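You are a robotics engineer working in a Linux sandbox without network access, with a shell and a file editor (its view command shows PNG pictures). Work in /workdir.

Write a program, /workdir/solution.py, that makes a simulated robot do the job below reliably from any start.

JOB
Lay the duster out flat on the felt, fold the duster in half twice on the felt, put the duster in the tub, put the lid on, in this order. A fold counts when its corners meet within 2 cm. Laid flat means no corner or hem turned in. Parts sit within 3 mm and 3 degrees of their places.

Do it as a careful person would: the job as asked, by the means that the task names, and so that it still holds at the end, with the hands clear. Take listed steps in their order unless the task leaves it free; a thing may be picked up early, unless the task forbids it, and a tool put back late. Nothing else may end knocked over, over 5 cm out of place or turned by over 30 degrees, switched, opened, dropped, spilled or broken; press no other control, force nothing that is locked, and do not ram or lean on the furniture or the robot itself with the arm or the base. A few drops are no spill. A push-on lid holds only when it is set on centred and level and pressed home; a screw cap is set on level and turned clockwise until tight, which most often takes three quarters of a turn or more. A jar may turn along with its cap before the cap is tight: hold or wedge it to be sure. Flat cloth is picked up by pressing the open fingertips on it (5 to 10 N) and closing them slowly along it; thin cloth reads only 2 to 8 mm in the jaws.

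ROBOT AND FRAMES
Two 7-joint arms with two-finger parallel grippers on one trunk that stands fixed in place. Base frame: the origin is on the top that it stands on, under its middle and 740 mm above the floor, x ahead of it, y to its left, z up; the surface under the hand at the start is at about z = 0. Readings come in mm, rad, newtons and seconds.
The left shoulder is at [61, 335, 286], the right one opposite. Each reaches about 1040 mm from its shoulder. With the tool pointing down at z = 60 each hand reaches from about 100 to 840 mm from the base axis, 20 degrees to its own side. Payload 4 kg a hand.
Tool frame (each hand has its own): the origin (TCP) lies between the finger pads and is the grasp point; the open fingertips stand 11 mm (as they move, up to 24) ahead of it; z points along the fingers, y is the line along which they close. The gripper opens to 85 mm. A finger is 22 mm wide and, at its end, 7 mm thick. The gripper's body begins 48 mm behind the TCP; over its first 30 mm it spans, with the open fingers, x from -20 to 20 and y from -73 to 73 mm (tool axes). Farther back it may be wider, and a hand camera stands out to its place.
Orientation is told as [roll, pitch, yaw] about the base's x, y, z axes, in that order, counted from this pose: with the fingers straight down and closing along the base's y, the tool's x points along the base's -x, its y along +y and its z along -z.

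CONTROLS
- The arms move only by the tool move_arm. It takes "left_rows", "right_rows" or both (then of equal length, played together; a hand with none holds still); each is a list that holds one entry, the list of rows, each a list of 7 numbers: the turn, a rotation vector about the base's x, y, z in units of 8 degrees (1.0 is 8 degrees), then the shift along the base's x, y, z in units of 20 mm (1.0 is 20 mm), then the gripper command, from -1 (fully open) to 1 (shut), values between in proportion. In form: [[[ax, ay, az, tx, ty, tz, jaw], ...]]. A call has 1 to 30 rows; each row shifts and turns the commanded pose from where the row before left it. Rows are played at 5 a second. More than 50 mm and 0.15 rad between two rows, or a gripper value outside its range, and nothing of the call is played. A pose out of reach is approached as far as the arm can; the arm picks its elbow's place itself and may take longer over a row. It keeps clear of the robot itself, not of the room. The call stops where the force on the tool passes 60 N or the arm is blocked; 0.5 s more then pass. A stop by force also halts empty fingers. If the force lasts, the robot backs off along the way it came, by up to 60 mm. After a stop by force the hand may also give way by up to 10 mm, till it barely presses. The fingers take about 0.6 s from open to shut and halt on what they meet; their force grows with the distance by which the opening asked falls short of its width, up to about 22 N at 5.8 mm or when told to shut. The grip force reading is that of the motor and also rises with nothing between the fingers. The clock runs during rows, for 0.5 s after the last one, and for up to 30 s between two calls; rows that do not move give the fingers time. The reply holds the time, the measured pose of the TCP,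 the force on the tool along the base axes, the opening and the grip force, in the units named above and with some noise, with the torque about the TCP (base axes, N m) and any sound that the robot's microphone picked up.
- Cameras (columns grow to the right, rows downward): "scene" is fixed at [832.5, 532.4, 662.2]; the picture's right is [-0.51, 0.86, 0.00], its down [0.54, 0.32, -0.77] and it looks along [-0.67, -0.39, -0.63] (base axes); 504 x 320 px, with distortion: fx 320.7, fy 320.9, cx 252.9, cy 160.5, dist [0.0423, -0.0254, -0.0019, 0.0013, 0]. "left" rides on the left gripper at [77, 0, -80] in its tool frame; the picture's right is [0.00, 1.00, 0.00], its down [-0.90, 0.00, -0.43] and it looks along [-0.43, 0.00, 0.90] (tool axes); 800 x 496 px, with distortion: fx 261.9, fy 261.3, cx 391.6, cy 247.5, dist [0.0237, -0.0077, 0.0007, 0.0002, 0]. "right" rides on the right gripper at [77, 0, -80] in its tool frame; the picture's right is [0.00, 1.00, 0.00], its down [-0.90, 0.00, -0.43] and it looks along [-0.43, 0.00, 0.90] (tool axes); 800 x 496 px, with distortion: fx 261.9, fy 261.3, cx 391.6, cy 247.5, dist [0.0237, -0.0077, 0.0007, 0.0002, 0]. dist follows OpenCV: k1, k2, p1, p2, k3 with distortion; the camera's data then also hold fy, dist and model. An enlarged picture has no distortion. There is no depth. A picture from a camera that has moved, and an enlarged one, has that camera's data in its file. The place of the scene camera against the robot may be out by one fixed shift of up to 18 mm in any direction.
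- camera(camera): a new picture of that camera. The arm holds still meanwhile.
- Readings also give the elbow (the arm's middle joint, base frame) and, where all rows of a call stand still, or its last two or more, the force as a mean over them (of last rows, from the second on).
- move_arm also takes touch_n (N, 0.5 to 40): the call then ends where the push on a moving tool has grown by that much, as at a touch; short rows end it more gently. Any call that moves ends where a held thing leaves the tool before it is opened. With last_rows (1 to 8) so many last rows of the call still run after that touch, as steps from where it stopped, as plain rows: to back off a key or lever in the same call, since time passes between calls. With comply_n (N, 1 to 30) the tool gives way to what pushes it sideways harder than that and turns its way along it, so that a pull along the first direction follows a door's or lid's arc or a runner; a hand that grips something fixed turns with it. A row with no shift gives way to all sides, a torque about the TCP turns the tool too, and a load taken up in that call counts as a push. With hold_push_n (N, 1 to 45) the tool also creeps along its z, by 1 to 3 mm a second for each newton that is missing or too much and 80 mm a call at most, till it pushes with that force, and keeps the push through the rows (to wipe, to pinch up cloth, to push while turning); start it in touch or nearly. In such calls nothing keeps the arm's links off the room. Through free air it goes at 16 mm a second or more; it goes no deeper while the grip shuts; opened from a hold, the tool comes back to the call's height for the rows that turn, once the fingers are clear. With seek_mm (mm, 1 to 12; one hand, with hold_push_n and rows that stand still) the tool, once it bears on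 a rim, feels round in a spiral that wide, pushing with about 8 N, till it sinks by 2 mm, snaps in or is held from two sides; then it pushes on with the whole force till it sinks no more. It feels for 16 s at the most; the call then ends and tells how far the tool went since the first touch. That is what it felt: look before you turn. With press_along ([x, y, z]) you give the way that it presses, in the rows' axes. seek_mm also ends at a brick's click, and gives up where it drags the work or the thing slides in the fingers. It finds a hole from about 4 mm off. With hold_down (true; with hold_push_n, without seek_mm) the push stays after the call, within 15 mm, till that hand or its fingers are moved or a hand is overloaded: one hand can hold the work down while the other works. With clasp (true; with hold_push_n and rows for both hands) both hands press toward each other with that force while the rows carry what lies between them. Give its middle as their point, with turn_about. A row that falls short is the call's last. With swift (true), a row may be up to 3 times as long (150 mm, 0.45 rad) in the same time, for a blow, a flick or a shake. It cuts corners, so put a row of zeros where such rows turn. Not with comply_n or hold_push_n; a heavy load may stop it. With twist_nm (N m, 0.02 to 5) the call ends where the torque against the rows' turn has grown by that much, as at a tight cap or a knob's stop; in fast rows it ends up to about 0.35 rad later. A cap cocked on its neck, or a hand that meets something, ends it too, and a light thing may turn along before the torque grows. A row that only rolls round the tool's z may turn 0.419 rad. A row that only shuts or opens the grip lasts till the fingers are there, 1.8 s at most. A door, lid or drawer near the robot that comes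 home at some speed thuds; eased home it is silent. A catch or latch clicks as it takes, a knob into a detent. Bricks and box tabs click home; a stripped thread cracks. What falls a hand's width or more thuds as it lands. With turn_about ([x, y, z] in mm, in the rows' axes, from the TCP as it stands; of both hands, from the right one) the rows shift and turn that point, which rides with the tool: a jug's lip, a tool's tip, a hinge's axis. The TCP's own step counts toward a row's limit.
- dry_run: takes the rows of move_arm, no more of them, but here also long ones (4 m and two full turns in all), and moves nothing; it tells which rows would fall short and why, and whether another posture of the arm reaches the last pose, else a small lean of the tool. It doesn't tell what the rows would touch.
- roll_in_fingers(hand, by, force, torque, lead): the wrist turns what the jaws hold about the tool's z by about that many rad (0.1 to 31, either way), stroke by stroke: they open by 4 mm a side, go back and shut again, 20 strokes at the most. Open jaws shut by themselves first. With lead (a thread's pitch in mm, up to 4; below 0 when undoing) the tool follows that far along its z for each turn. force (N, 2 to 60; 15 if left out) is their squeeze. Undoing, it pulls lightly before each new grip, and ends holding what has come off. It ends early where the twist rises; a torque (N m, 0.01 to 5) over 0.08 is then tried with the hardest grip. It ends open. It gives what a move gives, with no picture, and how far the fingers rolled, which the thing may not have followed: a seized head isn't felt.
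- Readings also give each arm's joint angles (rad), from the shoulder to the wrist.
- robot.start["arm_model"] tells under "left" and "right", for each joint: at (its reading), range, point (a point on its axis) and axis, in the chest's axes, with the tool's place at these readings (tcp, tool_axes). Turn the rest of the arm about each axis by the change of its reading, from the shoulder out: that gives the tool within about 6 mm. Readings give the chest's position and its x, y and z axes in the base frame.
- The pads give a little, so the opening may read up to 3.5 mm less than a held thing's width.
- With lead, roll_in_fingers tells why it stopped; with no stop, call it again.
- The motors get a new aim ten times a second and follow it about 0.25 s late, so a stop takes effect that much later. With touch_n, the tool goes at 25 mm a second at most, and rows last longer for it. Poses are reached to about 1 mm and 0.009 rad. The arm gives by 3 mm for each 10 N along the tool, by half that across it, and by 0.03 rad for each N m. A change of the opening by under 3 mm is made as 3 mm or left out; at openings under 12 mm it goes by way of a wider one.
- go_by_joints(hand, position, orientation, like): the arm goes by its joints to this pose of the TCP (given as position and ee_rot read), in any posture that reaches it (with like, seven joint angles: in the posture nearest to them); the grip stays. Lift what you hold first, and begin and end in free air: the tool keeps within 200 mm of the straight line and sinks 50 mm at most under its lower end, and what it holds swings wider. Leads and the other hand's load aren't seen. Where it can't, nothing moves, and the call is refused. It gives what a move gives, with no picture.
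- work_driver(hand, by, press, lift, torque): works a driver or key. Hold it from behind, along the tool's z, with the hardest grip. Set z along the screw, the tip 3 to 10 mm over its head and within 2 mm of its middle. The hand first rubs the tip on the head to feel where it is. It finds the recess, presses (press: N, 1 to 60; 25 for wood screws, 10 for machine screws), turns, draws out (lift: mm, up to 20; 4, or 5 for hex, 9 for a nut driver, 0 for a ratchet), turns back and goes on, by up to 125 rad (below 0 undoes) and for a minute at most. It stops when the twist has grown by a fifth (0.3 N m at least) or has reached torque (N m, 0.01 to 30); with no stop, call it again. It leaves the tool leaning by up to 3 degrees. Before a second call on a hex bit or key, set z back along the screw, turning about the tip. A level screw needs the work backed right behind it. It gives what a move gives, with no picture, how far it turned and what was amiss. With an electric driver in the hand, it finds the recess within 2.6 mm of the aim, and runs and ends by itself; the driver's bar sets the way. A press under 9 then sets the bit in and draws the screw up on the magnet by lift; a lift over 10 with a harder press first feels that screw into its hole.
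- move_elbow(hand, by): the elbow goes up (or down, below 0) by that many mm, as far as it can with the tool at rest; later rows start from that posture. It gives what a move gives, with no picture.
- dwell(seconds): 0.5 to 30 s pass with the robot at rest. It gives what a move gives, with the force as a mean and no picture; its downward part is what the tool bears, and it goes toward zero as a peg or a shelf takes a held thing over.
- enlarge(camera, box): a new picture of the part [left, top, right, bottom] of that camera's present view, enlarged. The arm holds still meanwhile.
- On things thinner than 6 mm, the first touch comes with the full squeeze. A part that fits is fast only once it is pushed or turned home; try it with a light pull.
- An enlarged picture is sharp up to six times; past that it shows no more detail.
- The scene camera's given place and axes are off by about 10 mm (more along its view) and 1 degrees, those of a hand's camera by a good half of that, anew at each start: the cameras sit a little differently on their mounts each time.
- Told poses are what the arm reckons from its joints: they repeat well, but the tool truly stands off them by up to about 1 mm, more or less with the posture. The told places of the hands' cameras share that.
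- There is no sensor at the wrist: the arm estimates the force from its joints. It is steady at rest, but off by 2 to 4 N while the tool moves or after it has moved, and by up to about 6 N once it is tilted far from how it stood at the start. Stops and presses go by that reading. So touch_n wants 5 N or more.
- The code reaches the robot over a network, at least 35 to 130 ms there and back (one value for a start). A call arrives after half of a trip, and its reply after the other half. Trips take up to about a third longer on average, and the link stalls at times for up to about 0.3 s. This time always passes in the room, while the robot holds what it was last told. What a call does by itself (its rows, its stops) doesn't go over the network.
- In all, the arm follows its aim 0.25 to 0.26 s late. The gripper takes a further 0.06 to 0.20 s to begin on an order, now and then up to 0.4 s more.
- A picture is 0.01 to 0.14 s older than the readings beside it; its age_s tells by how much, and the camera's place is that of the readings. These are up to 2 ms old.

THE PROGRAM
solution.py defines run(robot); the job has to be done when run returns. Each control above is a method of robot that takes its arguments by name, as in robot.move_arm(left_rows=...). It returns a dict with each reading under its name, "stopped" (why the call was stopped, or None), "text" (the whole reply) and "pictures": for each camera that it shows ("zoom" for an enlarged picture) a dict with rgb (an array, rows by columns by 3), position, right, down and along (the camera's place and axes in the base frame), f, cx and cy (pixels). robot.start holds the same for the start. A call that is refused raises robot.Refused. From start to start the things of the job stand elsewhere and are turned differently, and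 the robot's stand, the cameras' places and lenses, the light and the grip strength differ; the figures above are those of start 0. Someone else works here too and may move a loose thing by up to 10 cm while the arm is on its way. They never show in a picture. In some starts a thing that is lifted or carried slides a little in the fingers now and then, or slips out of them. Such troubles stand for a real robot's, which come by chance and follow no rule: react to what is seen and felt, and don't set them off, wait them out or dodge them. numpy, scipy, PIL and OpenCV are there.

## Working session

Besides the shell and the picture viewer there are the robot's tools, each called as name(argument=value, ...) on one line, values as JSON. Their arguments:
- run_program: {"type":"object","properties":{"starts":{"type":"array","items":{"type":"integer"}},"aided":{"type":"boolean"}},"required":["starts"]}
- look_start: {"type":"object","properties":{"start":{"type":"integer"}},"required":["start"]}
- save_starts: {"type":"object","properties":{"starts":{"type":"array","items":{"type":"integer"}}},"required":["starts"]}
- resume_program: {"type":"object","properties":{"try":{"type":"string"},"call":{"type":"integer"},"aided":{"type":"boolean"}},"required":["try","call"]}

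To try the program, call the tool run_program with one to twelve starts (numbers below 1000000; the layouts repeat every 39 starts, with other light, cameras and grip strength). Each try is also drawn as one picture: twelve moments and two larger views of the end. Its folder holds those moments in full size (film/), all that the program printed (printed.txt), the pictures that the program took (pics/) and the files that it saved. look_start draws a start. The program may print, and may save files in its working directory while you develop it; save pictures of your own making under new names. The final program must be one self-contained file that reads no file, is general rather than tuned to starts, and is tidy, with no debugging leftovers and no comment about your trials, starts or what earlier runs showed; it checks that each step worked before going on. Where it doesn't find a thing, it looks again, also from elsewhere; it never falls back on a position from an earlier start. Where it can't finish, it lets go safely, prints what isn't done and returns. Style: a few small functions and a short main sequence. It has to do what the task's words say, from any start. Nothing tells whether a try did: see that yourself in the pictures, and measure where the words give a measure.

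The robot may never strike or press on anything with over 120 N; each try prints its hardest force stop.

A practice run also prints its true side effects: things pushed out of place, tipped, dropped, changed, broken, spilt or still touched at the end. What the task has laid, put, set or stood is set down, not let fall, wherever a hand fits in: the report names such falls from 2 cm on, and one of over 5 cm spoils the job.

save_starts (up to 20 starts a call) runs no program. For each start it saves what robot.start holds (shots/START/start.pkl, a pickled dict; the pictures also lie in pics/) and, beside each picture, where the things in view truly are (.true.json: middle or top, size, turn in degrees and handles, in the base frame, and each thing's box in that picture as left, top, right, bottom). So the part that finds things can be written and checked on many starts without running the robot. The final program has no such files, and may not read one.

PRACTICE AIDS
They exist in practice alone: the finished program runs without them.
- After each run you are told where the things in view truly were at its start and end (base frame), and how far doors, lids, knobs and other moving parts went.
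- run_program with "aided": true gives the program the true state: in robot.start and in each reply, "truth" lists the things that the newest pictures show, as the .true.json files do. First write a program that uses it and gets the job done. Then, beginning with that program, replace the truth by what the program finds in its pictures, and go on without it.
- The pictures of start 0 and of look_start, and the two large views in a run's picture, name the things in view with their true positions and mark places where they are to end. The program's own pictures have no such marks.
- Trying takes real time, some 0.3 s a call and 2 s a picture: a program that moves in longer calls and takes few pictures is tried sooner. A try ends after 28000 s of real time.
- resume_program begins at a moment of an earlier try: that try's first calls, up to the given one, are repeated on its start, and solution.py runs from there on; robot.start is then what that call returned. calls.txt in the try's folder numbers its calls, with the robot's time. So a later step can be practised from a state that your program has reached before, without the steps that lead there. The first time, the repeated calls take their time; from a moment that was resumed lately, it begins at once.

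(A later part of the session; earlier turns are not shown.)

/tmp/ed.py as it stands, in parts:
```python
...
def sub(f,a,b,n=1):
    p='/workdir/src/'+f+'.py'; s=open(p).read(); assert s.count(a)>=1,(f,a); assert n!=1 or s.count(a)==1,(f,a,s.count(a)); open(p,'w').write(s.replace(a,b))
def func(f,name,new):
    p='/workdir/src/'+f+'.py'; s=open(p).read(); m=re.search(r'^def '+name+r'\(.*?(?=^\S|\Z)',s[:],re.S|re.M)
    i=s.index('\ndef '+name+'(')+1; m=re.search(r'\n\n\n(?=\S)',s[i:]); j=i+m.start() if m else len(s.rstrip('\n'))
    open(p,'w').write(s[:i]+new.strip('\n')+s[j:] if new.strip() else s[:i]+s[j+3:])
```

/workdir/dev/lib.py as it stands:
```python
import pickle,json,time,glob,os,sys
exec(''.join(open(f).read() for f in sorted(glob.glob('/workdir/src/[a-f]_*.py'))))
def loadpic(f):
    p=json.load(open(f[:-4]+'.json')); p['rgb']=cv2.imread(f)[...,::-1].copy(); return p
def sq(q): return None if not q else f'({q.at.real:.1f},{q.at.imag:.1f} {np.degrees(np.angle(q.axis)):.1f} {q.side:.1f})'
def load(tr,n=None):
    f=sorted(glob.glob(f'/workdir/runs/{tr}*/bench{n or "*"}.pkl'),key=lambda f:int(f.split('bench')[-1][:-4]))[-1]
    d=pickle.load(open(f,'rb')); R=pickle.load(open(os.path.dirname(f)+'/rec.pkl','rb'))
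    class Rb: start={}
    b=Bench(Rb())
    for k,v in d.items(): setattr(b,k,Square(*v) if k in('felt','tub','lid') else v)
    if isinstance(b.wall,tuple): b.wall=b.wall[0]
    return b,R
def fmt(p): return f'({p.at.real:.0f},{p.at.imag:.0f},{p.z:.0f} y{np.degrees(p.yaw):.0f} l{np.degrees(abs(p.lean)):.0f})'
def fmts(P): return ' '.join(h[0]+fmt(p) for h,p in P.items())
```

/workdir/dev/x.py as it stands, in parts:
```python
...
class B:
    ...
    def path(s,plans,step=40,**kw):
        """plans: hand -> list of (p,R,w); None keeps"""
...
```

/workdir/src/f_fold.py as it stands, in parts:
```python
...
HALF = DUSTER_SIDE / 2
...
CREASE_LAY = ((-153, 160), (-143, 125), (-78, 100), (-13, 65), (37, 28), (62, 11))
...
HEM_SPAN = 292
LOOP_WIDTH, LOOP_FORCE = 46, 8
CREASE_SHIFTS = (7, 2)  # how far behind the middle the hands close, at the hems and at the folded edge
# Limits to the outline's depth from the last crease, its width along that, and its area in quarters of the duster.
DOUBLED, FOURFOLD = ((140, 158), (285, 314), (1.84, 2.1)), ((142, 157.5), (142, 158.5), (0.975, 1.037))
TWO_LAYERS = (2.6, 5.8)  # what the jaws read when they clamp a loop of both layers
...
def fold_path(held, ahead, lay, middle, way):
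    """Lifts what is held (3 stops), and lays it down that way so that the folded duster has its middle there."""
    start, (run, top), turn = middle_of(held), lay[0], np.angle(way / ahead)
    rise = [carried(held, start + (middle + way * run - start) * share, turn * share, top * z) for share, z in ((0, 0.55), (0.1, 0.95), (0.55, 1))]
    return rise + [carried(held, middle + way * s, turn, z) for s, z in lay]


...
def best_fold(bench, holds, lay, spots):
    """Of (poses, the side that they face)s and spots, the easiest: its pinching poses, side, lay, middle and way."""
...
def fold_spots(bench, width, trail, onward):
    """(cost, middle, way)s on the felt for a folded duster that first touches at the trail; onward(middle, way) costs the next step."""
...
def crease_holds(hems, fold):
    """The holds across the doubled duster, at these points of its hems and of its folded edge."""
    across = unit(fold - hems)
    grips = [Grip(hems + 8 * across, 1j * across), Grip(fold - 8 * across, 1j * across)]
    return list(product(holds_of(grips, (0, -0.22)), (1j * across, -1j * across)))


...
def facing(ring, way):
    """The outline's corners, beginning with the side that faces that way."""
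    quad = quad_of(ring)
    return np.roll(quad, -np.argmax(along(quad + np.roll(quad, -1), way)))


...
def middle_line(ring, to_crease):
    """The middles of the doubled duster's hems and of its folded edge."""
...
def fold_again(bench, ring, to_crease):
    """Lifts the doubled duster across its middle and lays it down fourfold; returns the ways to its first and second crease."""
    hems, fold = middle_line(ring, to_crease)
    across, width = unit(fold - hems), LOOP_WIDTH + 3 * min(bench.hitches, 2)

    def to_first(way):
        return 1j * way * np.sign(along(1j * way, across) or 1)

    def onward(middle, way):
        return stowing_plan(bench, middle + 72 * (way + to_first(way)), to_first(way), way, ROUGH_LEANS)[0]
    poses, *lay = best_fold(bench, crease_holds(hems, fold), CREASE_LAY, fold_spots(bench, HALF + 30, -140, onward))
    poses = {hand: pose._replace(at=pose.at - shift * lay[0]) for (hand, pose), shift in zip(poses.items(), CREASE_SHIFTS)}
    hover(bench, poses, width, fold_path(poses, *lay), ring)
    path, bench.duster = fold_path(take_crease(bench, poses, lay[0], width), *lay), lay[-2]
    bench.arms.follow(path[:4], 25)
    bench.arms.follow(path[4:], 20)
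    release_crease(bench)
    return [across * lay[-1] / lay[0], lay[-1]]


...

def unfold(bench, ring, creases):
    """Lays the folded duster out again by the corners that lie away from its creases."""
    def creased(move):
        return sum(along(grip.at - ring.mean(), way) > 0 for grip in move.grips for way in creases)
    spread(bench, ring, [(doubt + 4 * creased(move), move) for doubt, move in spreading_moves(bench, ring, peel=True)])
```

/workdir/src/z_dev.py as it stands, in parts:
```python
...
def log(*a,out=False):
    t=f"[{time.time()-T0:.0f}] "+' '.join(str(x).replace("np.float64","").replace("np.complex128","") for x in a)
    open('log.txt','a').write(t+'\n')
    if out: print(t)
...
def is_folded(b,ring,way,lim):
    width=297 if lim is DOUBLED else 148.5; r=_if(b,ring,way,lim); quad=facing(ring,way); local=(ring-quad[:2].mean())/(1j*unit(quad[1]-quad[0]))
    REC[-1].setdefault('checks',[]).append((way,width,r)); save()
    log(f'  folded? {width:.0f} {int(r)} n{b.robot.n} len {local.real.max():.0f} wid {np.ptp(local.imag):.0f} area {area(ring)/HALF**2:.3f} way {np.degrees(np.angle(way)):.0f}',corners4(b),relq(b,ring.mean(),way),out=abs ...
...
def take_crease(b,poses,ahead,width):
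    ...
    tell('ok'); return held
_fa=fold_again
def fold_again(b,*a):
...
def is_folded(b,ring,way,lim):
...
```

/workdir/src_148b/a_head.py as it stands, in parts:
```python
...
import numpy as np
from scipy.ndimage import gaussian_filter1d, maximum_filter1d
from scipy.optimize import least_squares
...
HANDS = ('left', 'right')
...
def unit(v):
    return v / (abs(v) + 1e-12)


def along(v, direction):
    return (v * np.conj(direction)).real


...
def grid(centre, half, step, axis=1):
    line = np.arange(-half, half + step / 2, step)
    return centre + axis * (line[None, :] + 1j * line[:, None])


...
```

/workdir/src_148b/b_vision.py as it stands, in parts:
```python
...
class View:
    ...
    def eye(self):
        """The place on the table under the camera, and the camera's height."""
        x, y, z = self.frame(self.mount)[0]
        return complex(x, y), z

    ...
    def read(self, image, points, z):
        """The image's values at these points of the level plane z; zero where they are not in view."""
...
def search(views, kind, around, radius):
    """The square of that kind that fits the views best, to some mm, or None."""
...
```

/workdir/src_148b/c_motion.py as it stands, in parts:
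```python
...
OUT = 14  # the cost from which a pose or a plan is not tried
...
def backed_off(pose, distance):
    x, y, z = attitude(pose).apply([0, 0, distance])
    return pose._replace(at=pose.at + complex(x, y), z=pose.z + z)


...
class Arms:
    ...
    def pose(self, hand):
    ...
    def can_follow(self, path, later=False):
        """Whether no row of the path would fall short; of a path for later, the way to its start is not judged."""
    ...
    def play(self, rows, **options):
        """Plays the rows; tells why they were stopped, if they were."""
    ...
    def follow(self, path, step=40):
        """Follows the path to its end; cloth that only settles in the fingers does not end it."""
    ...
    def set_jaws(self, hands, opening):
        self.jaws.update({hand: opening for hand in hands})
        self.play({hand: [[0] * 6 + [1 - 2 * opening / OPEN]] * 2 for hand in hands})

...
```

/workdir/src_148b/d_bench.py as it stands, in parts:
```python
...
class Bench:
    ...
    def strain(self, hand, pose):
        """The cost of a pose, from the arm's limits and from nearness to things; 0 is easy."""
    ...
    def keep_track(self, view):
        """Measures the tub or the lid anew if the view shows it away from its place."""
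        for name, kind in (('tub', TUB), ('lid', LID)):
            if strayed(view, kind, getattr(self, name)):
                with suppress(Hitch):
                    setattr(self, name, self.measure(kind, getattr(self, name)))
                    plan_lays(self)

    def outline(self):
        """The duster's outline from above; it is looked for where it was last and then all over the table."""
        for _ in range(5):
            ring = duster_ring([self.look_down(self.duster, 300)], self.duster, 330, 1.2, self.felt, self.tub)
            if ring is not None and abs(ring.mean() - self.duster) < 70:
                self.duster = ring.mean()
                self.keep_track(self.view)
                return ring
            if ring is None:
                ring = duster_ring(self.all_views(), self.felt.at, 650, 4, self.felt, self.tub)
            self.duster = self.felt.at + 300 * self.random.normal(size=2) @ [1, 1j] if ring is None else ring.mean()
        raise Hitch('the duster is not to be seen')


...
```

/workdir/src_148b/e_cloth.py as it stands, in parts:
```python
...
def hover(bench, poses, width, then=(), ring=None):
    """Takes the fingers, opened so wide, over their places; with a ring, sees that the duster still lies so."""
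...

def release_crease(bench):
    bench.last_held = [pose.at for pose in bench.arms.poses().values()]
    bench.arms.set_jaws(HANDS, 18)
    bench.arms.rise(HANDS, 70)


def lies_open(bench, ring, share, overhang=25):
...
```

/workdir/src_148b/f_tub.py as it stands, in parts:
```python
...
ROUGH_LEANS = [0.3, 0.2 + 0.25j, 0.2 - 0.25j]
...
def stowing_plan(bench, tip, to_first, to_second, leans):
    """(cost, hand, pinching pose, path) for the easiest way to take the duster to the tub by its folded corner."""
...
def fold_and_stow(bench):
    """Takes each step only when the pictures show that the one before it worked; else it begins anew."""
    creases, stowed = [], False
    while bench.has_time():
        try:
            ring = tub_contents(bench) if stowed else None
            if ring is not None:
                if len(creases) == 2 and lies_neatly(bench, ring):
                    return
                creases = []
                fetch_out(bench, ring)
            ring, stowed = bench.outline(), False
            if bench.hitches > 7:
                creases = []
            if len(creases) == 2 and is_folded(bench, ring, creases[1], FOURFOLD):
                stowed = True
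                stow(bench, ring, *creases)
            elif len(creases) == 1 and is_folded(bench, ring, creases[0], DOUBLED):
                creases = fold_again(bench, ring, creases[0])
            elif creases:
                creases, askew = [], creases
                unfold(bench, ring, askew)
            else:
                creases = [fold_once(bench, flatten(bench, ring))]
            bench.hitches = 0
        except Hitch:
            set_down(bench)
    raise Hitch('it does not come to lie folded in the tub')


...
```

```bash
cd /workdir; cat > dev/phase.py <<'E'
import sys,re,glob,numpy as np
rows=[]
for d in sorted(glob.glob('/workdir/runs/138_start*')+glob.glob('/workdir/runs/14[0-9]_start*')+glob.glob('/workdir/runs/15*_start*')):
    try: L=open(d+'/log.txt').read().split('\n')
    except Exception: continue
    last=None
    for l in L:
        m=re.search(r"crease (\w+) n(\d+) w(\d+) s(\S+) \[\('(.)', ([\d.]+), \(([\d.]+)\)\), \('.', ([\d.]+), \(([\d.]+)\)\)\] (\[.*\]) -> (\[.*\])",l)
        if m:
            A,B=np.array(eval(m[10])),np.array(eval(m[11]))
            last=dict(n=d[-12:],w=int(m[3]),r=float(m[6]),rf=float(m[8]),po=(A[0,0]+A[3,0])/2,pi=(A[1,0]+A[2,0])/2,lo=A[0,0]-A[3,0],li=A[1,0]-A[2,0],
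              go=A[0,0]-A[3,0]-(B[0,0]-B[3,0]),gi=A[1,0]-A[2,0]-(B[1,0]-B[2,0]),yo=(A[0,1]+A[3,1])/2,yi=(A[1,1]+A[2,1])/2,sp='')
            rows.append(last)
        p=re.search(r'packet (\d) \S+ SPREAD (\d+) (.*)',l)
        if p and last: last['sp']=p[2]+' '+p[3].replace(', ',','); last=None
for r in sorted(rows,key=lambda r:((r['w']+1)//4,(r['po']+r['pi'])/2)):
    print(f"{r['n'][:3]}_{r['n'][-3:]} w{r['w']} ph o{r['po']:5.1f} i{r['pi']:5.1f} len {r['lo']} {r['li']} y {r['yo']:4.0f} {r['yi']:4.0f} gath {r['go']:3d} {r['gi']:3d} read {r['r']:4.1f} {r['rf']:4.1f} {'LOW ' if r['r']<2.6 else 'HIGH' if r['r']>5.8 else ' ok '} {r['sp']}")
E
python dev/phase.py
```

```text
138_136 w38 ph o-17.0 i  2.0 len 288 278 y   26   -4 gath  24  22 read  1.7  2.3 LOW  76 [(-29,24),(2,1),(4,6),(24,-31)]
138_145 w38 ph o  3.5 i  1.5 len 285 287 y  -16   -6 gath  33   8 read  2.6  2.6  ok  92 [(-3,32),(3,-45),(22,-31),(-22,43)]
147_168 w40 ph o -1.5 i  2.5 len 281 281 y  -10   -7 gath  29  21 read  2.0  2.8 LOW  
147_160 w40 ph o  1.5 i  2.0 len 287 296 y   -4    2 gath  37  35 read  2.9  3.6  ok  14 [(-9,4),(2,-5),(4,0),(4,2)]
147_165 w40 ph o -1.5 i  6.5 len 287 293 y   -4   -5 gath  31  28 read  2.4  3.8 LOW  
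147_158 w40 ph o  4.5 i  1.0 len 291 290 y   -6   -4 gath  36  31 read  2.4  2.0 LOW  
147_158 w40 ph o  4.0 i  2.0 len 288 290 y   -6   -5 gath  30  29 read  2.8  3.2  ok  12 [(-7,0),(-1,-4),(3,3),(5,1)]
147_174 w40 ph o  5.5 i  0.5 len 291 293 y   -6   -9 gath  37  36 read  2.1  3.1 LOW  
147_174 w40 ph o  4.0 i  2.0 len 292 294 y   -6   -9 gath  36  33 read  2.1  2.4 LOW  
147_176 w40 ph o  5.5 i  2.5 len 289 291 y  -11   -8 gath  30  28 read  3.6  2.9  ok  22 [(-14,6),(2,-6),(8,2),(4,-3)]
147_160 w40 ph o  0.5 i  9.0 len 287 294 y   -3   -2 gath  34  15 read  2.2  3.2 LOW  
147_161 w40 ph o  4.5 i  5.5 len 281 291 y    0  -11 gath  27  15 read  2.3  2.3 LOW  
147_168 w40 ph o  8.0 i  4.0 len 282 284 y  -12  -11 gath  25  24 read  5.2  1.5  ok  14 [(-9,2),(2,-8),(4,6),(3,0)]
147_174 w40 ph o  4.5 i  7.5 len 289 289 y   -8  -12 gath  28   7 read  2.4  3.5 LOW  
147_165 w40 ph o  2.0 i 11.5 len 286 291 y   -6   -8 gath  30  13 read  2.1  2.8 LOW  
147_158 w40 ph o  5.5 i  8.5 len 291 287 y   -0   -8 gath  29  11 read  2.0  2.0 LOW  
147_170 w40 ph o  5.5 i  9.5 len 277 293 y   -6   -4 gath  48  30 read  2.0  2.8 LOW  
147_173 w40 ph o 14.0 i  1.5 len 290 289 y    4   -6 gath  32  11 read  2.0  2.4 LOW  
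147_177 w40 ph o 10.0 i  5.5 len 288 287 y    4  -12 gath  43  27 read  2.6  3.2  ok  22 [(-15,-1),(2,0),(7,3),(7,-2)]
138_134 w44 ph o -4.5 i -1.5 len 283 285 y   10   -8 gath  37  27 read  3.6  2.4  ok  
138_143 w44 ph o -3.0 i  0.0 len 280 290 y  -10   -9 gath  38  30 read  3.6  2.0  ok  37 [(-17,21),(6,-6),(11,-4),(0,-12)]
138_134 w44 ph o -3.0 i  2.5 len 284 289 y    6   -8 gath  34  34 read  3.2  3.2  ok  
147_165 w46 ph o -0.5 i  0.5 len 285 289 y   -6   -8 gath  30  30 read  2.4  3.1 LOW  
138_119 w44 ph o  0.0 i  2.0 len 286 290 y  -16   -4 gath  37  33 read  1.9  3.6 LOW  80 [(-19,32),(-1,-31),(22,-37),(-2,36)]
140_119 w44 ph o  4.0 i -1.0 len 294 286 y  -11  -14 gath  35  44 read 10.8  4.1 HIGH 
147_165 w46 ph o  0.5 i  3.5 len 289 295 y   -6   -4 gath  35  35 read  2.1  2.4 LOW  
146_119 w46 ph o  1.5 i  3.5 len 291 291 y   -8  -12 gath  52  53 read  2.9  1.9  ok  17 [(-10,0),(4,-3),(6,4),(0,0)]
138_143 w44 ph o -0.5 i  6.0 len 291 284 y   -3  -12 gath  31   4 read  2.0  2.4 LOW  75 [(-12,33),(-11,-38),(24,-30),(-1,36)]
147_170 w46 ph o  1.5 i  4.0 len 287 290 y   -6   -1 gath  33  29 read  3.6  2.8  ok  43 [(-7,-23),(19,-12),(-7,15),(-5,20)]
148_201 w46 ph o  2.5 i  3.0 len 291 292 y   -8   -2 gath  42  33 read  4.0  4.0  ok  21 [(-4,2),(0,-5),(8,-7),(-5,9)]
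146_119 w46 ph o  1.5 i  4.5 len 291 289 y   -8  -13 gath  38  42 read 10.3  2.9 HIGH 
147_168 w46 ph o  4.0 i  2.0 len 286 292 y   -5    1 gath  32  31 read  2.8  2.8  ok  21 [(-12,6),(1,-3),(7,-3),(5,0)]
147_173 w46 ph o  0.0 i  6.5 len 292 295 y    4   -2 gath  43  38 read  2.4  3.3 LOW  
147_174 w46 ph o  3.0 i  3.5 len 290 293 y   -8  -10 gath  32  31 read  2.8  3.1  ok  15 [(-9,2),(-1,-3),(6,4),(5,-2)]
148_195 w46 ph o  4.5 i  2.0 len 291 290 y   -3   -4 gath  33  28 read  2.7  2.7  ok  29 [(-10,-11),(2,-15),(1,14),(7,12)]
147_173 w46 ph o  4.5 i  3.0 len 279 282 y   -2  -12 gath  16  26 read  2.4  4.0 LOW  
146_119 w46 ph o  1.5 i  6.5 len 285 295 y  -11  -14 gath  34  45 read 10.8  2.9 HIGH 
147_168 w46 ph o  5.0 i  3.0 len 288 286 y  -11   -6 gath  39  31 read  4.0  1.2  ok  17 [(-5,-1),(5,-2),(6,-4),(-6,8)]
147_160 w46 ph o  2.5 i  6.5 len 277 287 y   -8   -4 gath  43  40 read  2.5  2.9 LOW  
138_143 w44 ph o  1.5 i  8.0 len 287 290 y   -8  -11 gath  37  29 read  1.6  3.6 LOW  46 [(-19,-4),(27,-4),(4,-2),(-11,10)]
147_161 w46 ph o  0.0 i  9.5 len 284 291 y    8   -8 gath  43  38 read  3.6  3.6  ok  36 [(-15,-19),(20,-9),(-2,15),(-2,14)]
147_173 w46 ph o  5.0 i  4.5 len 290 291 y    7   -4 gath  48  45 read  2.4  3.3 LOW  
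148_195 w46 ph o  2.0 i  7.5 len 282 281 y   -3  -14 gath  30  25 read  2.3  3.0 LOW  
148_202 w46 ph o  4.5 i  5.0 len 285 286 y    4  -10 gath  49  45 read  3.2  2.8  ok  17 [(-11,0),(6,2),(1,2),(5,-3)]
147_165 w46 ph o  1.0 i  9.0 len 288 290 y   -3   10 gath  31  30 read  2.1  2.4 LOW  
141_119 w44 ph o  7.5 i  3.0 len 295 286 y  -10  -14 gath  36  44 read 10.8  4.1 HIGH 114 [(36,-30),(-22,53),(-23,35),(8,-57)]
147_160 w46 ph o  5.5 i  5.0 len 285 292 y  -14   -6 gath  36  36 read  2.9  2.5  ok  25 [(2,-1),(3,-15),(-5,5),(-1,11)]
147_181 w46 ph o  8.0 i  2.5 len 288 287 y    1  -10 gath  41  32 read  4.5  2.8  ok  26 [(2,-13),(4,-2),(4,5),(-11,10)]
148_206 w46 ph o  6.5 i  4.0 len 287 280 y   -9  -14 gath  39  27 read  5.0 10.9  ok  31 [(-5,-11),(6,-14),(5,11),(-6,14)]
138_137 w44 ph o  8.0 i  3.0 len 286 292 y  -14  -10 gath  37  33 read  2.8  2.4  ok  18 [(-8,-1),(3,-1),(10,0),(-5,2)]
147_165 w46 ph o  0.5 i 11.0 len 281 288 y   -6   -9 gath  41  31 read  3.1  3.1  ok  31 [(-4,-9),(20,4),(-10,2),(-5,2)]
147_165 w46 ph o  2.0 i  9.5 len 282 283 y   -8  -12 gath  40  35 read  2.4  3.1 LOW  
148_201 w46 ph o  8.5 i  3.0 len 285 290 y  -15   -6 gath  35  34 read 10.1  2.2 HIGH 
147_173 w46 ph o  4.0 i  8.0 len 282 290 y   -2    0 gath  33  27 read  3.5  3.5  ok  29 [(-15,9),(3,-12),(6,-10),(6,12)]
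148_198 w46 ph o  5.0 i  7.0 len 280 290 y    2  -10 gath  40  30 read  4.4  2.3  ok  31 [(-13,-16),(5,-1),(10,3),(-2,14)]
138_126 w44 ph o  6.0 i  7.5 len 282 291 y  -14  -10 gath  37  39 read  3.5  1.5  ok  20 [(-5,9),(9,6),(-2,-10),(-2,-5)]
147_181 w46 ph o  7.0 i  6.5 len 280 291 y   -4  -12 gath  23  32 read  2.1  2.4 LOW  
147_173 w46 ph o 13.0 i  1.0 len 290 296 y   -6   -4 gath  41  20 read  2.0  2.4 LOW  
148_201 w46 ph o 11.0 i  3.0 len 276 288 y    8  -10 gath  41  30 read  2.5  3.2 LOW  
148_217 w46 ph o  7.0 i  7.0 len 284 292 y   -4   -9 gath  38  39 read  3.1  1.6  ok  42 [(-2,0),(16,-21),(-6,15),(-7,6)]
148_222 w46 ph o  5.0 i  9.0 len 288 288 y   -6  -10 gath  36  30 read  9.6  3.6 HIGH 
148_217 w46 ph o  5.5 i  9.0 len 283 284 y   -8  -12 gath  44  29 read  2.4  7.9 LOW  
148_198 w46 ph o  7.0 i  8.5 len 290 293 y  -10   -8 gath  31  32 read 11.1  2.7 HIGH 
148_217 w46 ph o  7.0 i  9.0 len 284 286 y   -3   -9 gath  40  29 read  1.9  2.4 LOW  
138_136 w44 ph o  7.5 i  9.0 len 287 286 y   -0   -4 gath  41  31 read  3.2  3.5  ok  35 [(-13,4),(22,-2),(-5,-6),(-4,4)]
147_170 w46 ph o  9.5 i  7.0 len 273 284 y   -2    2 gath  25  27 read  2.4  4.8 LOW  
148_206 w46 ph o  9.5 i  7.0 len 283 288 y   -4  -10 gath  34  27 read  2.3  3.6 LOW  
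148_228 w46 ph o  8.0 i  8.5 len 282 289 y    0   -6 gath  33  18 read  1.5  2.1 LOW  
148_232 w46 ph o  6.0 i 10.5 len 286 289 y   -8   -8 gath  35  33 read  8.8  2.0 HIGH 
148_222 w46 ph o  9.5 i  9.0 len 281 290 y  -17  -11 gath  38  18 read  2.0  2.3 LOW  
138_148 w44 ph o 14.0 i  5.5 len 272 291 y   -7   -8 gath  15  11 read  2.4  2.8 LOW  112 [(-13,50),(-23,-29),(43,-46),(-7,25)]
148_225 w46 ph o 12.0 i  7.5 len 276 289 y   -6   -7 gath  39  42 read  2.4  3.2 LOW  
148_225 w46 ph o 10.5 i 10.5 len 289 289 y   -9   -8 gath  34  33 read 10.8  2.0 HIGH 
148_210 w46 ph o 11.5 i 10.0 len 285 284 y  -12  -14 gath  33  17 read  2.4  2.8 LOW  
148_210 w46 ph o 16.5 i  5.5 len 279 287 y   -2   -8 gath  37  30 read  3.5  3.5  ok  38 [(1,-2),(7,-4),(14,0),(-23,6)]
148_210 w46 ph o 14.5 i  9.0 len 277 288 y   -6   -6 gath  34  32 read 10.5  3.1 HIGH 
148_232 w46 ph o 17.5 i  7.5 len 275 291 y    8   -2 gath  25  32 read  2.4  2.4 LOW  
142_119 w46 ph o 17.0 i 27.0 len 238 248 y  -14  -18 gath  23  19 read  5.3  3.6  ok  59 [(-22,-22),(19,20),(-4,7),(7,-5)]
138_119 w50 ph o  0.0 i  4.5 len 286 295 y  -14  -10 gath  54  42 read  3.6  2.9  ok  33 [(-10,14),(6,12),(2,-17),(1,-10)]
142_119 w50 ph o  1.0 i  5.5 len 286 295 y  -11  -14 gath  48  47 read 11.5  3.1 HIGH 
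138_122 w50 ph o -1.0 i  8.5 len 278 289 y   -8  -12 gath  38  30 read  2.0  2.4 LOW  38 [(-22,11),(6,10),(9,-11),(7,-10)]
138_148 w50 ph o  5.0 i  3.0 len 288 284 y   -6  -10 gath  43  29 read  2.4 12.0 LOW  17 [(-3,6),(4,2),(8,-2),(-9,-6)]
148_195 w49 ph o -4.5 i 13.5 len 273 291 y  -10   -8 gath  36  40 read  7.2  3.0 HIGH 
138_129 w50 ph o  8.5 i  1.0 len 289 286 y    6   -7 gath  46  33 read  2.8  2.5  ok  34 [(-10,14),(8,8),(11,-12),(-8,-10)]
148_206 w49 ph o  4.0 i  7.5 len 286 293 y   -3   -8 gath  44  43 read  2.3  2.3 LOW  
148_217 w49 ph o  8.5 i  3.0 len 291 290 y   -3   -2 gath  42  38 read  8.4  2.4 HIGH 
148_222 w49 ph o  6.0 i  5.5 len 298 295 y   -4   -6 gath  41  38 read 10.9  2.6 HIGH 
148_232 w49 ph o  4.0 i  8.0 len 290 290 y   -5   -4 gath  38  38 read  9.6  2.8 HIGH 
148_222 w49 ph o  5.5 i  7.5 len 283 297 y  -13   -8 gath  48  44 read  3.6  4.0  ok  47 [(-16,8),(26,-13),(0,3),(-9,2)]
148_198 w49 ph o  5.5 i  8.0 len 293 294 y   -6   -4 gath  36  35 read 11.1  4.0 HIGH 
148_225 w49 ph o  4.5 i  9.0 len 291 294 y   -6   -5 gath  44  41 read 10.4  9.6 HIGH 
138_129 w50 ph o  6.5 i  7.5 len 293 283 y   -4    6 gath  40  29 read 10.5  2.8 HIGH 74 [(-3,31),(-11,-39),(18,-26),(-4,34)]
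148_217 w49 ph o  7.5 i  6.5 len 285 291 y   -4   -2 gath  38  40 read 10.0  3.6 HIGH 
148_232 w49 ph o 13.5 i  0.5 len 281 289 y    6   -4 gath  45  38 read  3.2  2.4  ok  20 [(-2,4),(7,-2),(8,1),(-12,-3)]
138_136 w50 ph o 10.5 i  5.5 len 279 295 y   -2   -4 gath  34  38 read  8.4  3.2 HIGH 70 [(3,33),(-12,-36),(19,-21),(-10,24)]
148_210 w49 ph o 11.5 i  4.5 len 293 295 y   -4   -4 gath  48  42 read  3.5  3.5  ok  44 [(-26,6),(13,-8),(16,-7),(-3,9)]
148_201 w49 ph o 11.0 i  5.5 len 292 295 y  -11    3 gath  47  40 read  2.5  2.5 LOW  
148_210 w49 ph o  9.0 i  8.5 len 278 293 y   -8   -8 gath  43  43 read  3.5  3.8  ok  47 [(-3,4),(14,-29),(-3,15),(-9,10)]
148_225 w49 ph o 11.0 i  8.5 len 282 289 y   -4   -9 gath  51  52 read  3.6  3.6  ok  18 [(0,2),(9,-5),(-3,8),(-6,-5)]
148_206 w49 ph o 13.5 i  7.0 len 267 278 y   -6   -8 gath  42  38 read  8.2  2.3 HIGH 
148_228 w49 ph o 15.5 i  7.5 len 279 293 y   -1   -4 gath  46  42 read  2.9  3.2  ok  58 [(6,-25),(19,-13),(-2,12),(-23,26)]
148_222 w52 ph o  5.5 i  4.0 len 293 294 y   -4   -8 gath  45  41 read 10.9  4.3 HIGH 
148_222 w52 ph o  5.5 i  4.0 len 291 292 y   -4   -8 gath  42  35 read 11.2  2.6 HIGH 
148_201 w52 ph o  7.5 i  2.5 len 295 297 y   -6   12 gath  40  42 read 10.1  2.5 HIGH 
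148_222 w52 ph o  9.0 i  1.5 len 296 295 y   -3   -6 gath  42  39 read 10.9  4.0 HIGH 
148_201 w52 ph o  6.5 i  4.5 len 295 297 y   -6   16 gath  43  41 read 10.1  4.0 HIGH 
148_222 w52 ph o  8.5 i  2.5 len 291 289 y   -6   -8 gath  41  33 read 10.9  2.6 HIGH 
148_232 w52 ph o  1.5 i  9.5 len 293 293 y   -2   -2 gath  49  43 read  3.6  2.4  ok  34 [(-2,-4),(15,-15),(-5,8),(-7,11)]
148_201 w52 ph o  6.5 i  5.0 len 295 296 y   -6   19 gath  44  40 read 10.1  3.2 HIGH 
148_217 w52 ph o  7.5 i  4.5 len 281 285 y   -5    0 gath  44  45 read  2.9  3.1  ok  19 [(-9,2),(8,-7),(-1,-6),(1,11)]
148_222 w52 ph o 11.5 i  0.5 len 287 287 y   -6  -10 gath  49  34 read  3.3  3.3  ok  37 [(-16,-14),(12,-8),(15,1),(-11,21)]
148_232 w52 ph o  3.0 i  9.0 len 292 292 y   -4   -4 gath  43  39 read  9.2  3.2 HIGH 
148_198 w52 ph o  3.0 i  9.5 len 292 293 y   -5   -4 gath  44  39 read  3.6 11.5  ok  31 [(-6,2),(18,-13),(-7,4),(-4,8)]
148_206 w52 ph o  5.0 i  7.5 len 286 293 y   -4   -6 gath  47  42 read  2.6  2.6  ok  35 [(-3,3),(16,-18),(-6,9),(-7,5)]
148_206 w52 ph o 11.0 i  1.5 len 286 293 y    0   -4 gath  47  44 read 11.6  3.3 HIGH 
148_217 w52 ph o  8.5 i  4.5 len 283 287 y   -2    2 gath  41  34 read  8.8  2.9 HIGH 
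148_225 w52 ph o  4.5 i  9.0 len 293 296 y   -4   -4 gath  44  43 read 11.2  2.8 HIGH 
148_206 w52 ph o 11.5 i  3.0 len 285 292 y    1   -4 gath  42  41 read 11.6  3.3 HIGH 
148_206 w52 ph o 12.5 i  2.5 len 285 293 y   -0   -3 gath  45  43 read 11.6  5.0 HIGH 
148_225 w52 ph o  5.5 i  9.5 len 295 295 y   -4   -4 gath  45  42 read 11.2  3.6 HIGH 
148_225 w52 ph o  6.5 i  8.5 len 295 295 y   -1   -2 gath  49  46 read 10.8  3.6 HIGH 
148_201 w52 ph o 10.0 i  5.5 len 294 297 y   -8   13 gath  43  45 read 10.4  2.9 HIGH 
148_206 w52 ph o 12.5 i  3.5 len 283 293 y    2   -6 gath  45  45 read 11.2  5.6 HIGH 
148_225 w52 ph o  7.0 i  9.5 len 294 295 y   -1   -3 gath  47  45 read 11.2  2.8 HIGH 
148_225 w52 ph o  6.5 i 11.0 len 293 296 y   -4   -4 gath  45  44 read 11.2  2.8 HIGH 
148_225 w52 ph o  7.0 i 10.5 len 296 297 y   -3   -4 gath  49  46 read 11.2  2.8 HIGH 
```

```bash
cd /workdir; cp -r src src_148c; cat dev/ed.py; sed -n 150,221p src/b_vision.py; sed -n 1,58p src/c_motion.py | grep -n "OUT\|LEAN\|def backed_off" -A1; cat > /tmp/e.py <<'E'
exec(open('/workdir/dev/ed.py').read())
sub('f_fold',"LOOP_WIDTH, LOOP_FORCE = 46, 8\nCREASE_SHIFTS = (7, 2)","LOOP_WIDTH, LOOP_FORCE = 43, 8\nCREASE_SHIFTS = (3, 0)")
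sub('f_fold',"((140, 158), (285, 314), (1.84, 2.1))","((140, 155.5), (285, 314), (1.82, 2.02))")
func('f_fold','fold_again','''def slanted(bench, path, way):
    """The path with the fingers turning to point back along the cloth as far as the arms allow, which keeps its layers even."""
    for slant in (0.6, 0.4, 0.2):
        leant = [{hand: pose._replace(z=pose.z + 5 * by, lean=pose.lean - way * by) for hand, pose in stop.items()}
                 for stop, by in zip(path, np.linspace(0, slant, len(path)))]
        if max(bench.strain(*held) for stop in leant for held in stop.items()) < OUT / 2 and bench.arms.can_follow(leant):
            return leant
    return path


def fold_again(bench, ring, to_crease):
    """Lifts the doubled duster across its middle and lays it down fourfold; returns the ways to its first and second crease."""
    hems, fold = middle_line(ring, to_crease)
    across, shifts = unit(fold - hems), np.add(CREASE_SHIFTS, bench.random.uniform(-3, 1.5) if bench.hitches else 0)

    def to_first(way):
        return 1j * way * np.sign(along(1j * way, across) or 1)

    def onward(middle, way):
        return stowing_plan(bench, middle + 72 * (way + to_first(way)), to_first(way), way, ROUGH_LEANS)[0]
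    poses, *lay = best_fold(bench, crease_holds(hems, fold), CREASE_LAY, fold_spots(bench, HALF + 30, -140, onward))
    poses = {hand: pose._replace(at=pose.at - shift * lay[0]) for (hand, pose), shift in zip(poses.items(), shifts)}
    hover(bench, poses, LOOP_WIDTH, fold_path(poses, *lay), ring)
    path, bench.duster = fold_path(take_crease(bench, poses, lay[0], LOOP_WIDTH), *lay), lay[-2]
    bench.arms.follow(path[:4], 25)
    bench.arms.follow(slanted(bench, path[4:], lay[-1]), 20)
    release_crease(bench)
    return [across * lay[-1] / lay[0], lay[-1]]
''')
sub('f_fold','''def unfold(bench''','''def corners_meet(bench, ring, to_crease):
    """Whether the doubled duster is smooth behind both pairs of corners; an upper corner that lies short leaves a ridge."""
    quad, line = facing(ring, -to_crease), np.arange(-10, 100)
    sideways = unit(quad[1] - quad[0])
    return all(deepest_shadow(bench.view, ring, corner + 1j * sideways * line[:, None] + way * line, np.s_[26:70, 10:50]) < 0.06
               for corner, way in ((quad[0], sideways), (quad[1], -sideways)))


def unfold(bench''')
sub('f_tub',"is_folded(bench, ring, creases[0], DOUBLED):","is_folded(bench, ring, creases[0], DOUBLED) and corners_meet(bench, ring, creases[0]):")
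func('e_cloth','release_crease','''def release_crease(bench):
    arms = bench.arms
    bench.last_held = [pose.at for pose in arms.poses().values()]
    arms.set_jaws(HANDS, 18)
    arms.play(arms.rows([{hand: backed_off(pose, 70) for hand, pose in arms.poses().items()}], 25, 0.14))
''')
sub('d_bench','''                self.duster = ring.mean()
                self.keep_track(self.view)
''','''                self.duster, view = ring.mean(), self.view
                self.keep_track(view)
                self.view = view
''')
E
python /tmp/e.py
```

```text
import re
def sub(f,a,b,n=1):
    p='/workdir/src/'+f+'.py'; s=open(p).read(); assert s.count(a)>=1,(f,a); assert n!=1 or s.count(a)==1,(f,a,s.count(a)); open(p,'w').write(s.replace(a,b))
def func(f,name,new):
    p='/workdir/src/'+f+'.py'; s=open(p).read(); m=re.search(r'^def '+name+r'\(.*?(?=^\S|\Z)',s[:],re.S|re.M)
    i=s.index('\ndef '+name+'(')+1; m=re.search(r'\n\n\n(?=\S)',s[i:]); j=i+m.start() if m else len(s.rstrip('\n'))
    open(p,'w').write(s[:i]+new.strip('\n')+s[j:] if new.strip() else s[:i]+s[j+3:])
    """The outline of the largest patch in a mask over these points."""
    mask = cv2.morphologyEx(np.uint8(mask), cv2.MORPH_OPEN, np.ones((2, 2) if step > 3 else (3, 3)))
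    mask = cv2.morphologyEx(mask, cv2.MORPH_CLOSE, cv2.getStructuringElement(cv2.MORPH_ELLIPSE, (round(8 / step) | 1,) * 2))
    contours = cv2.findContours(mask, cv2.RETR_EXTERNAL, cv2.CHAIN_APPROX_NONE)[0]
    contour = max(contours, key=cv2.contourArea, default=None)
    if contour is None or cv2.contourArea(contour) * step ** 2 < 3000:
        return None
    ring = gaussian_filter1d(points[contour[:, 0, 1], contour[:, 0, 0]], 1, mode='wrap')
    ring = ring if area(ring) > 0 else ring[::-1]
    way = np.cumsum(abs(ring - np.roll(ring, 1)))
    return np.interp(np.arange(0, way[-1], 2), way, ring, period=way[-1])


def area(ring):
    return (np.conj(ring) * np.roll(ring, -1)).imag.sum() / 2


def corners_of(ring):
    """The outline's jutting corners in their order; blunt is how much of the tip is missing."""
    turn = np.angle((np.roll(ring, -12) - ring) / (ring - np.roll(ring, 12)))
    corners = []
    for index in np.flatnonzero((turn > 0.5) & (turn == maximum_filter1d(turn, 19, mode='wrap'))):
        near = np.roll(ring, -index)
        before, after = near[-13:-5].mean(), near[6:14].mean()
        back, forth = unit(near[-23:-15].mean() - before), unit(near[16:24].mean() - after)
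        angle = np.angle(back / forth) % (2 * np.pi)
        if 0.2 < angle < 2.7:
            inward = unit(back + forth)
            tip = min(near[np.arange(-8, 9)], key=lambda point: along(point, inward))
            corners.append(Corner(tip, inward, angle, along(tip - crossing(before, back, after, forth), inward), index))
    return corners


def sides_of(ring, corners):
    """(corner, next corner, how far the outline between them strays from straight) all round."""
    for a, b in zip(corners, corners[1:] + corners[:1]):
        if a is not b:
            points = np.roll(ring, -a.index)[:(b.index - a.index) % len(ring)]
            yield a, b, abs(along(points - a.at, 1j * unit(b.at - a.at))).max()


def quad_of(ring):
    """Where the lines along the four sides of a roughly oblong outline meet, anticlockwise, a longest side first."""
    box = cv2.boxPoints(cv2.minAreaRect(np.float32(np.c_[ring.real, ring.imag]))) @ [1, 1j]
    ends = sorted(np.argmin(abs(ring - corner)) for corner in box)
    lines = []
    for first, last in zip(ends, ends[1:] + [ends[0] + len(ring)]):
        stretch = np.take(ring, np.linspace(first, last + 1, 40).astype(int), mode='wrap')
        lines.append((stretch[5:20].mean(), stretch[20:35].mean() - stretch[5:20].mean()))
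    quad = np.array([crossing(*lines[k - 1], *lines[k]) for k in range(4)])
    return np.roll(quad, -np.argmax(abs(np.roll(quad, -1) - quad)))


def crossing(point, way, other_point, other_way):
    return point + way * along(other_point - point, 1j * other_way) / (along(way, 1j * other_way) or 1e-9)


def still_there(view, ring, slack):
    """Whether the duster's outline, where the view looks down on it steeply, is still where the ring has it."""
    outward, (foot, height) = -1j * unit(np.roll(ring, -3) - np.roll(ring, 3)), view.eye()
    points = ring + outward * np.array([[-slack], [slack]])
    inner, outer = view.read(view.blue, points, 2) < [[0.03], [-0.16]]
    clear = (view.read(view.light > -1, points, 2).min(0) > 0.9) & (abs(ring - foot) < 1.1 * height)
    return ((~inner | outer) & clear).sum() <= 0.3 * clear.sum() + 5


def lifted(view, ring):
    """Whether much of the duster shows far outside the ring, as when it hangs on a finger."""
    points, outline = grid(view.eye()[0], 220, 4), np.float32(np.c_[ring.real, ring.imag])
    cloth = points[(view.read(view.blue, points, 2) < -0.16) & (view.read(view.warm, points, 2) > 0.5)]
    return sum(cv2.pointPolygonTest(outline, (at.real, at.imag), True) < -25 for at in cloth) * 4 ** 2 > 2900

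12:ANY_LEAN = [0j] + [size * np.exp(1j * way) for size in np.arange(0.15, 0.95, 0.15) for way in np.arange(12) * np.pi / 6]
13:SIDE_LEAN = 0.12 * np.array([0, 1, -1, 2, -2, 3, -3, 4, -4, 5, -5])
14:OUT = 14  # the cost from which a pose or a plan is not tried
15-
--
25:def backed_off(pose, distance):
26-    x, y, z = attitude(pose).apply([0, 0, distance])
```

```bash
cd /workdir; cat > /tmp/e.py <<'E'
exec(open('/workdir/dev/ed.py').read())
sub('a_head',"from scipy.ndimage import gaussian_filter1d,","from scipy.ndimage import gaussian_filter, gaussian_filter1d,")
func('b_vision','lifted','''def depths_in(ring, points):
    outline = np.float32(np.c_[ring.real, ring.imag])
    return np.reshape([cv2.pointPolygonTest(outline, (at.real, at.imag), True) for at in points.ravel()], points.shape)


def lifted(view, ring):
    """Whether much of the duster shows far outside the ring, as when it hangs on a finger."""
    points = grid(view.eye()[0], 220, 4)
    cloth = points[(view.read(view.blue, points, 2) < -0.16) & (view.read(view.warm, points, 2) > 0.5)]
    return (depths_in(ring, cloth) < -25).sum() * 4 ** 2 > 2900


def shadow_depth(view, ring, corner, inward, sideways):
    """By what share the duster is darker than its surroundings in the darkest places, 16 to 60 mm inward of this corner."""
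    points = corner + inward * np.arange(-10, 100)[:, None] + sideways * np.arange(-10, 80)
    light, cloth = np.log(view.read(view.rgb[..., :2].sum(2), points, 2) + 1), 1.0 * (depths_in(ring, points) > 3)
    fine, coarse = (gaussian_filter(light * cloth, blur) / (gaussian_filter(cloth, blur) + 1e-9) for blur in (2, 8))
    return np.percentile(((coarse - fine) * cloth)[26:70, 10:50], 98.5)
''')
func('f_fold','corners_meet','''def corners_meet(bench, ring, to_crease):
    """Whether the doubled duster is smooth behind both pairs of corners; an upper corner that lies short leaves a ridge."""
    first, second = facing(ring, -to_crease)[:2]
    way = unit(second - first)
    return max(shadow_depth(bench.view, ring, first, 1j * way, way), shadow_depth(bench.view, ring, second, 1j * way, -way)) < 0.06
''')
E
python /tmp/e.py; cat > /tmp/t.py <<'E'
exec(open('/workdir/dev/lib.py').read())
class V:
    def __init__(s,r): s.r=r; s.rgb=np.float32(r['img'])
    def read(s,im,P,z): L=(P-s.r['P0'])/s.r['ax']; return cv2.remap(np.float32(im),np.float32(L.real),np.float32(-L.imag),cv2.INTER_LINEAR)
out=[]
for d in sorted(glob.glob('/workdir/runs/1[34][0-9]_start*')):
    try: R=pickle.load(open(d+'/rec.pkl','rb'))
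    except Exception: continue
    prev=False
    for r in R:
        ch=[c for c in r.get('checks',[]) if c[1]==297]
        if ch and ch[0][2] and r['truth'].get('own_corners'):
            Z=np.array(r['truth']['own_corners'])@[1,1j,0]; way=ch[0][0]; o=np.argsort(((Z-r['ring'].mean())/way).imag)
            a,b=facing(r['ring'],-way)[:2]; w=unit(b-a); t=time.time()
            out.append((round(max(abs(Z[o[0]]-Z[o[1]]),abs(Z[o[2]]-Z[o[3]]))),round(100*max(shadow_depth(V(r),r['ring'],a,1j*w,w),shadow_depth(V(r),r['ring'],b,1j*w,-w)),1),prev))
        prev=bool(ch)
print(time.time()-t); print(depths_in(r['ring'],np.array([],complex)).shape)
print('first',sorted((m,float(s)) for m,s,p in out if not p)); print('again',sorted((m,float(s)) for m,s,p in out if p))
E
python /tmp/t.py
```

```text
0.10175681114196777
(0,)
first [(2, 1.4), (3, 5.8), (5, 2.1), (6, 2.3), (6, 2.3), (6, 3.6), (6, 14.2), (7, 1.5), (7, 1.7), (7, 3.7), (7, 6.7), (8, 1.3), (8, 1.4), (8, 1.8), (8, 2.4), (8, 3.0), (8, 3.5), (9, 1.6), (9, 2.6), (9, 2.7), (9, 2.8), (9, 2.9), (9, 20.5), (10, 0.7), (10, 2.0), (10, 5.1), (10, 5.3), (11, 1.3), (11, 1.8), (11, 2.0), (11, 3.0), (11, 5.8), (12, 2.8), (12, 3.4), (12, 4.1), (12, 4.7), (12, 5.2), (12, 10.8), (13, 2.2), (13, 14.3), (14, 2.1), (14, 2.2), (14, 2.3), (14, 2.4), (14, 2.9), (14, 4.3), (15, 1.6), (15, 4.2), (15, 11.9), (16, 2.3), (16, 3.5), (16, 11.0), (17, 7.6), (18, 4.5), (19, 1.9), (19, 3.0), (19, 3.0), (19, 6.2), (20, 2.5), (20, 23.1), (22, 6.0), (22, 11.8), (24, 13.7), (25, 13.3), (28, 12.7), (29, 11.5), (30, 6.0), (30, 10.0), (30, 15.5), (33, 7.5), (33, 14.2), (51, 10.1)]
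again [(2, 1.8), (2, 1.9), (4, 1.2), (4, 1.4), (4, 1.6), (4, 1.8), (4, 1.8), (4, 1.9), (4, 2.9), (4, 3.3), (5, 1.2), (5, 1.2), (5, 1.3), (6, 1.3), (6, 1.3), (6, 1.5), (6, 2.1), (6, 2.4), (6, 2.4), (6, 2.5), (6, 2.5), (6, 2.5), (6, 2.6), (6, 2.8), (7, 1.8), (7, 2.2), (7, 2.3), (7, 3.7), (7, 4.2), (7, 5.7), (8, 1.4), (8, 1.8), (8, 2.3), (9, 1.7), (9, 2.6), (9, 6.1), (10, 1.2), (10, 1.8), (10, 3.8), (10, 4.4), (10, 4.6), (10, 7.9), (10, 8.4), (11, 1.1), (11, 1.8), (11, 1.8), (11, 2.5), (11, 2.7), (12, 1.4), (12, 1.5), (13, 2.0), (13, 2.4), (13, 3.1), (13, 3.7), (13, 4.1), (13, 6.2), (13, 9.8), (14, 2.3), (14, 4.9), (14, 5.4), (15, 2.4), (15, 2.7), (16, 0.8), (16, 3.6), (16, 4.4), (18, 6.2), (18, 6.9), (19, 7.5), (21, 3.8), (23, 1.8), (24, 1.4), (24, 3.9), (24, 5.5), (27, 1.5), (33, 3.7)]
```

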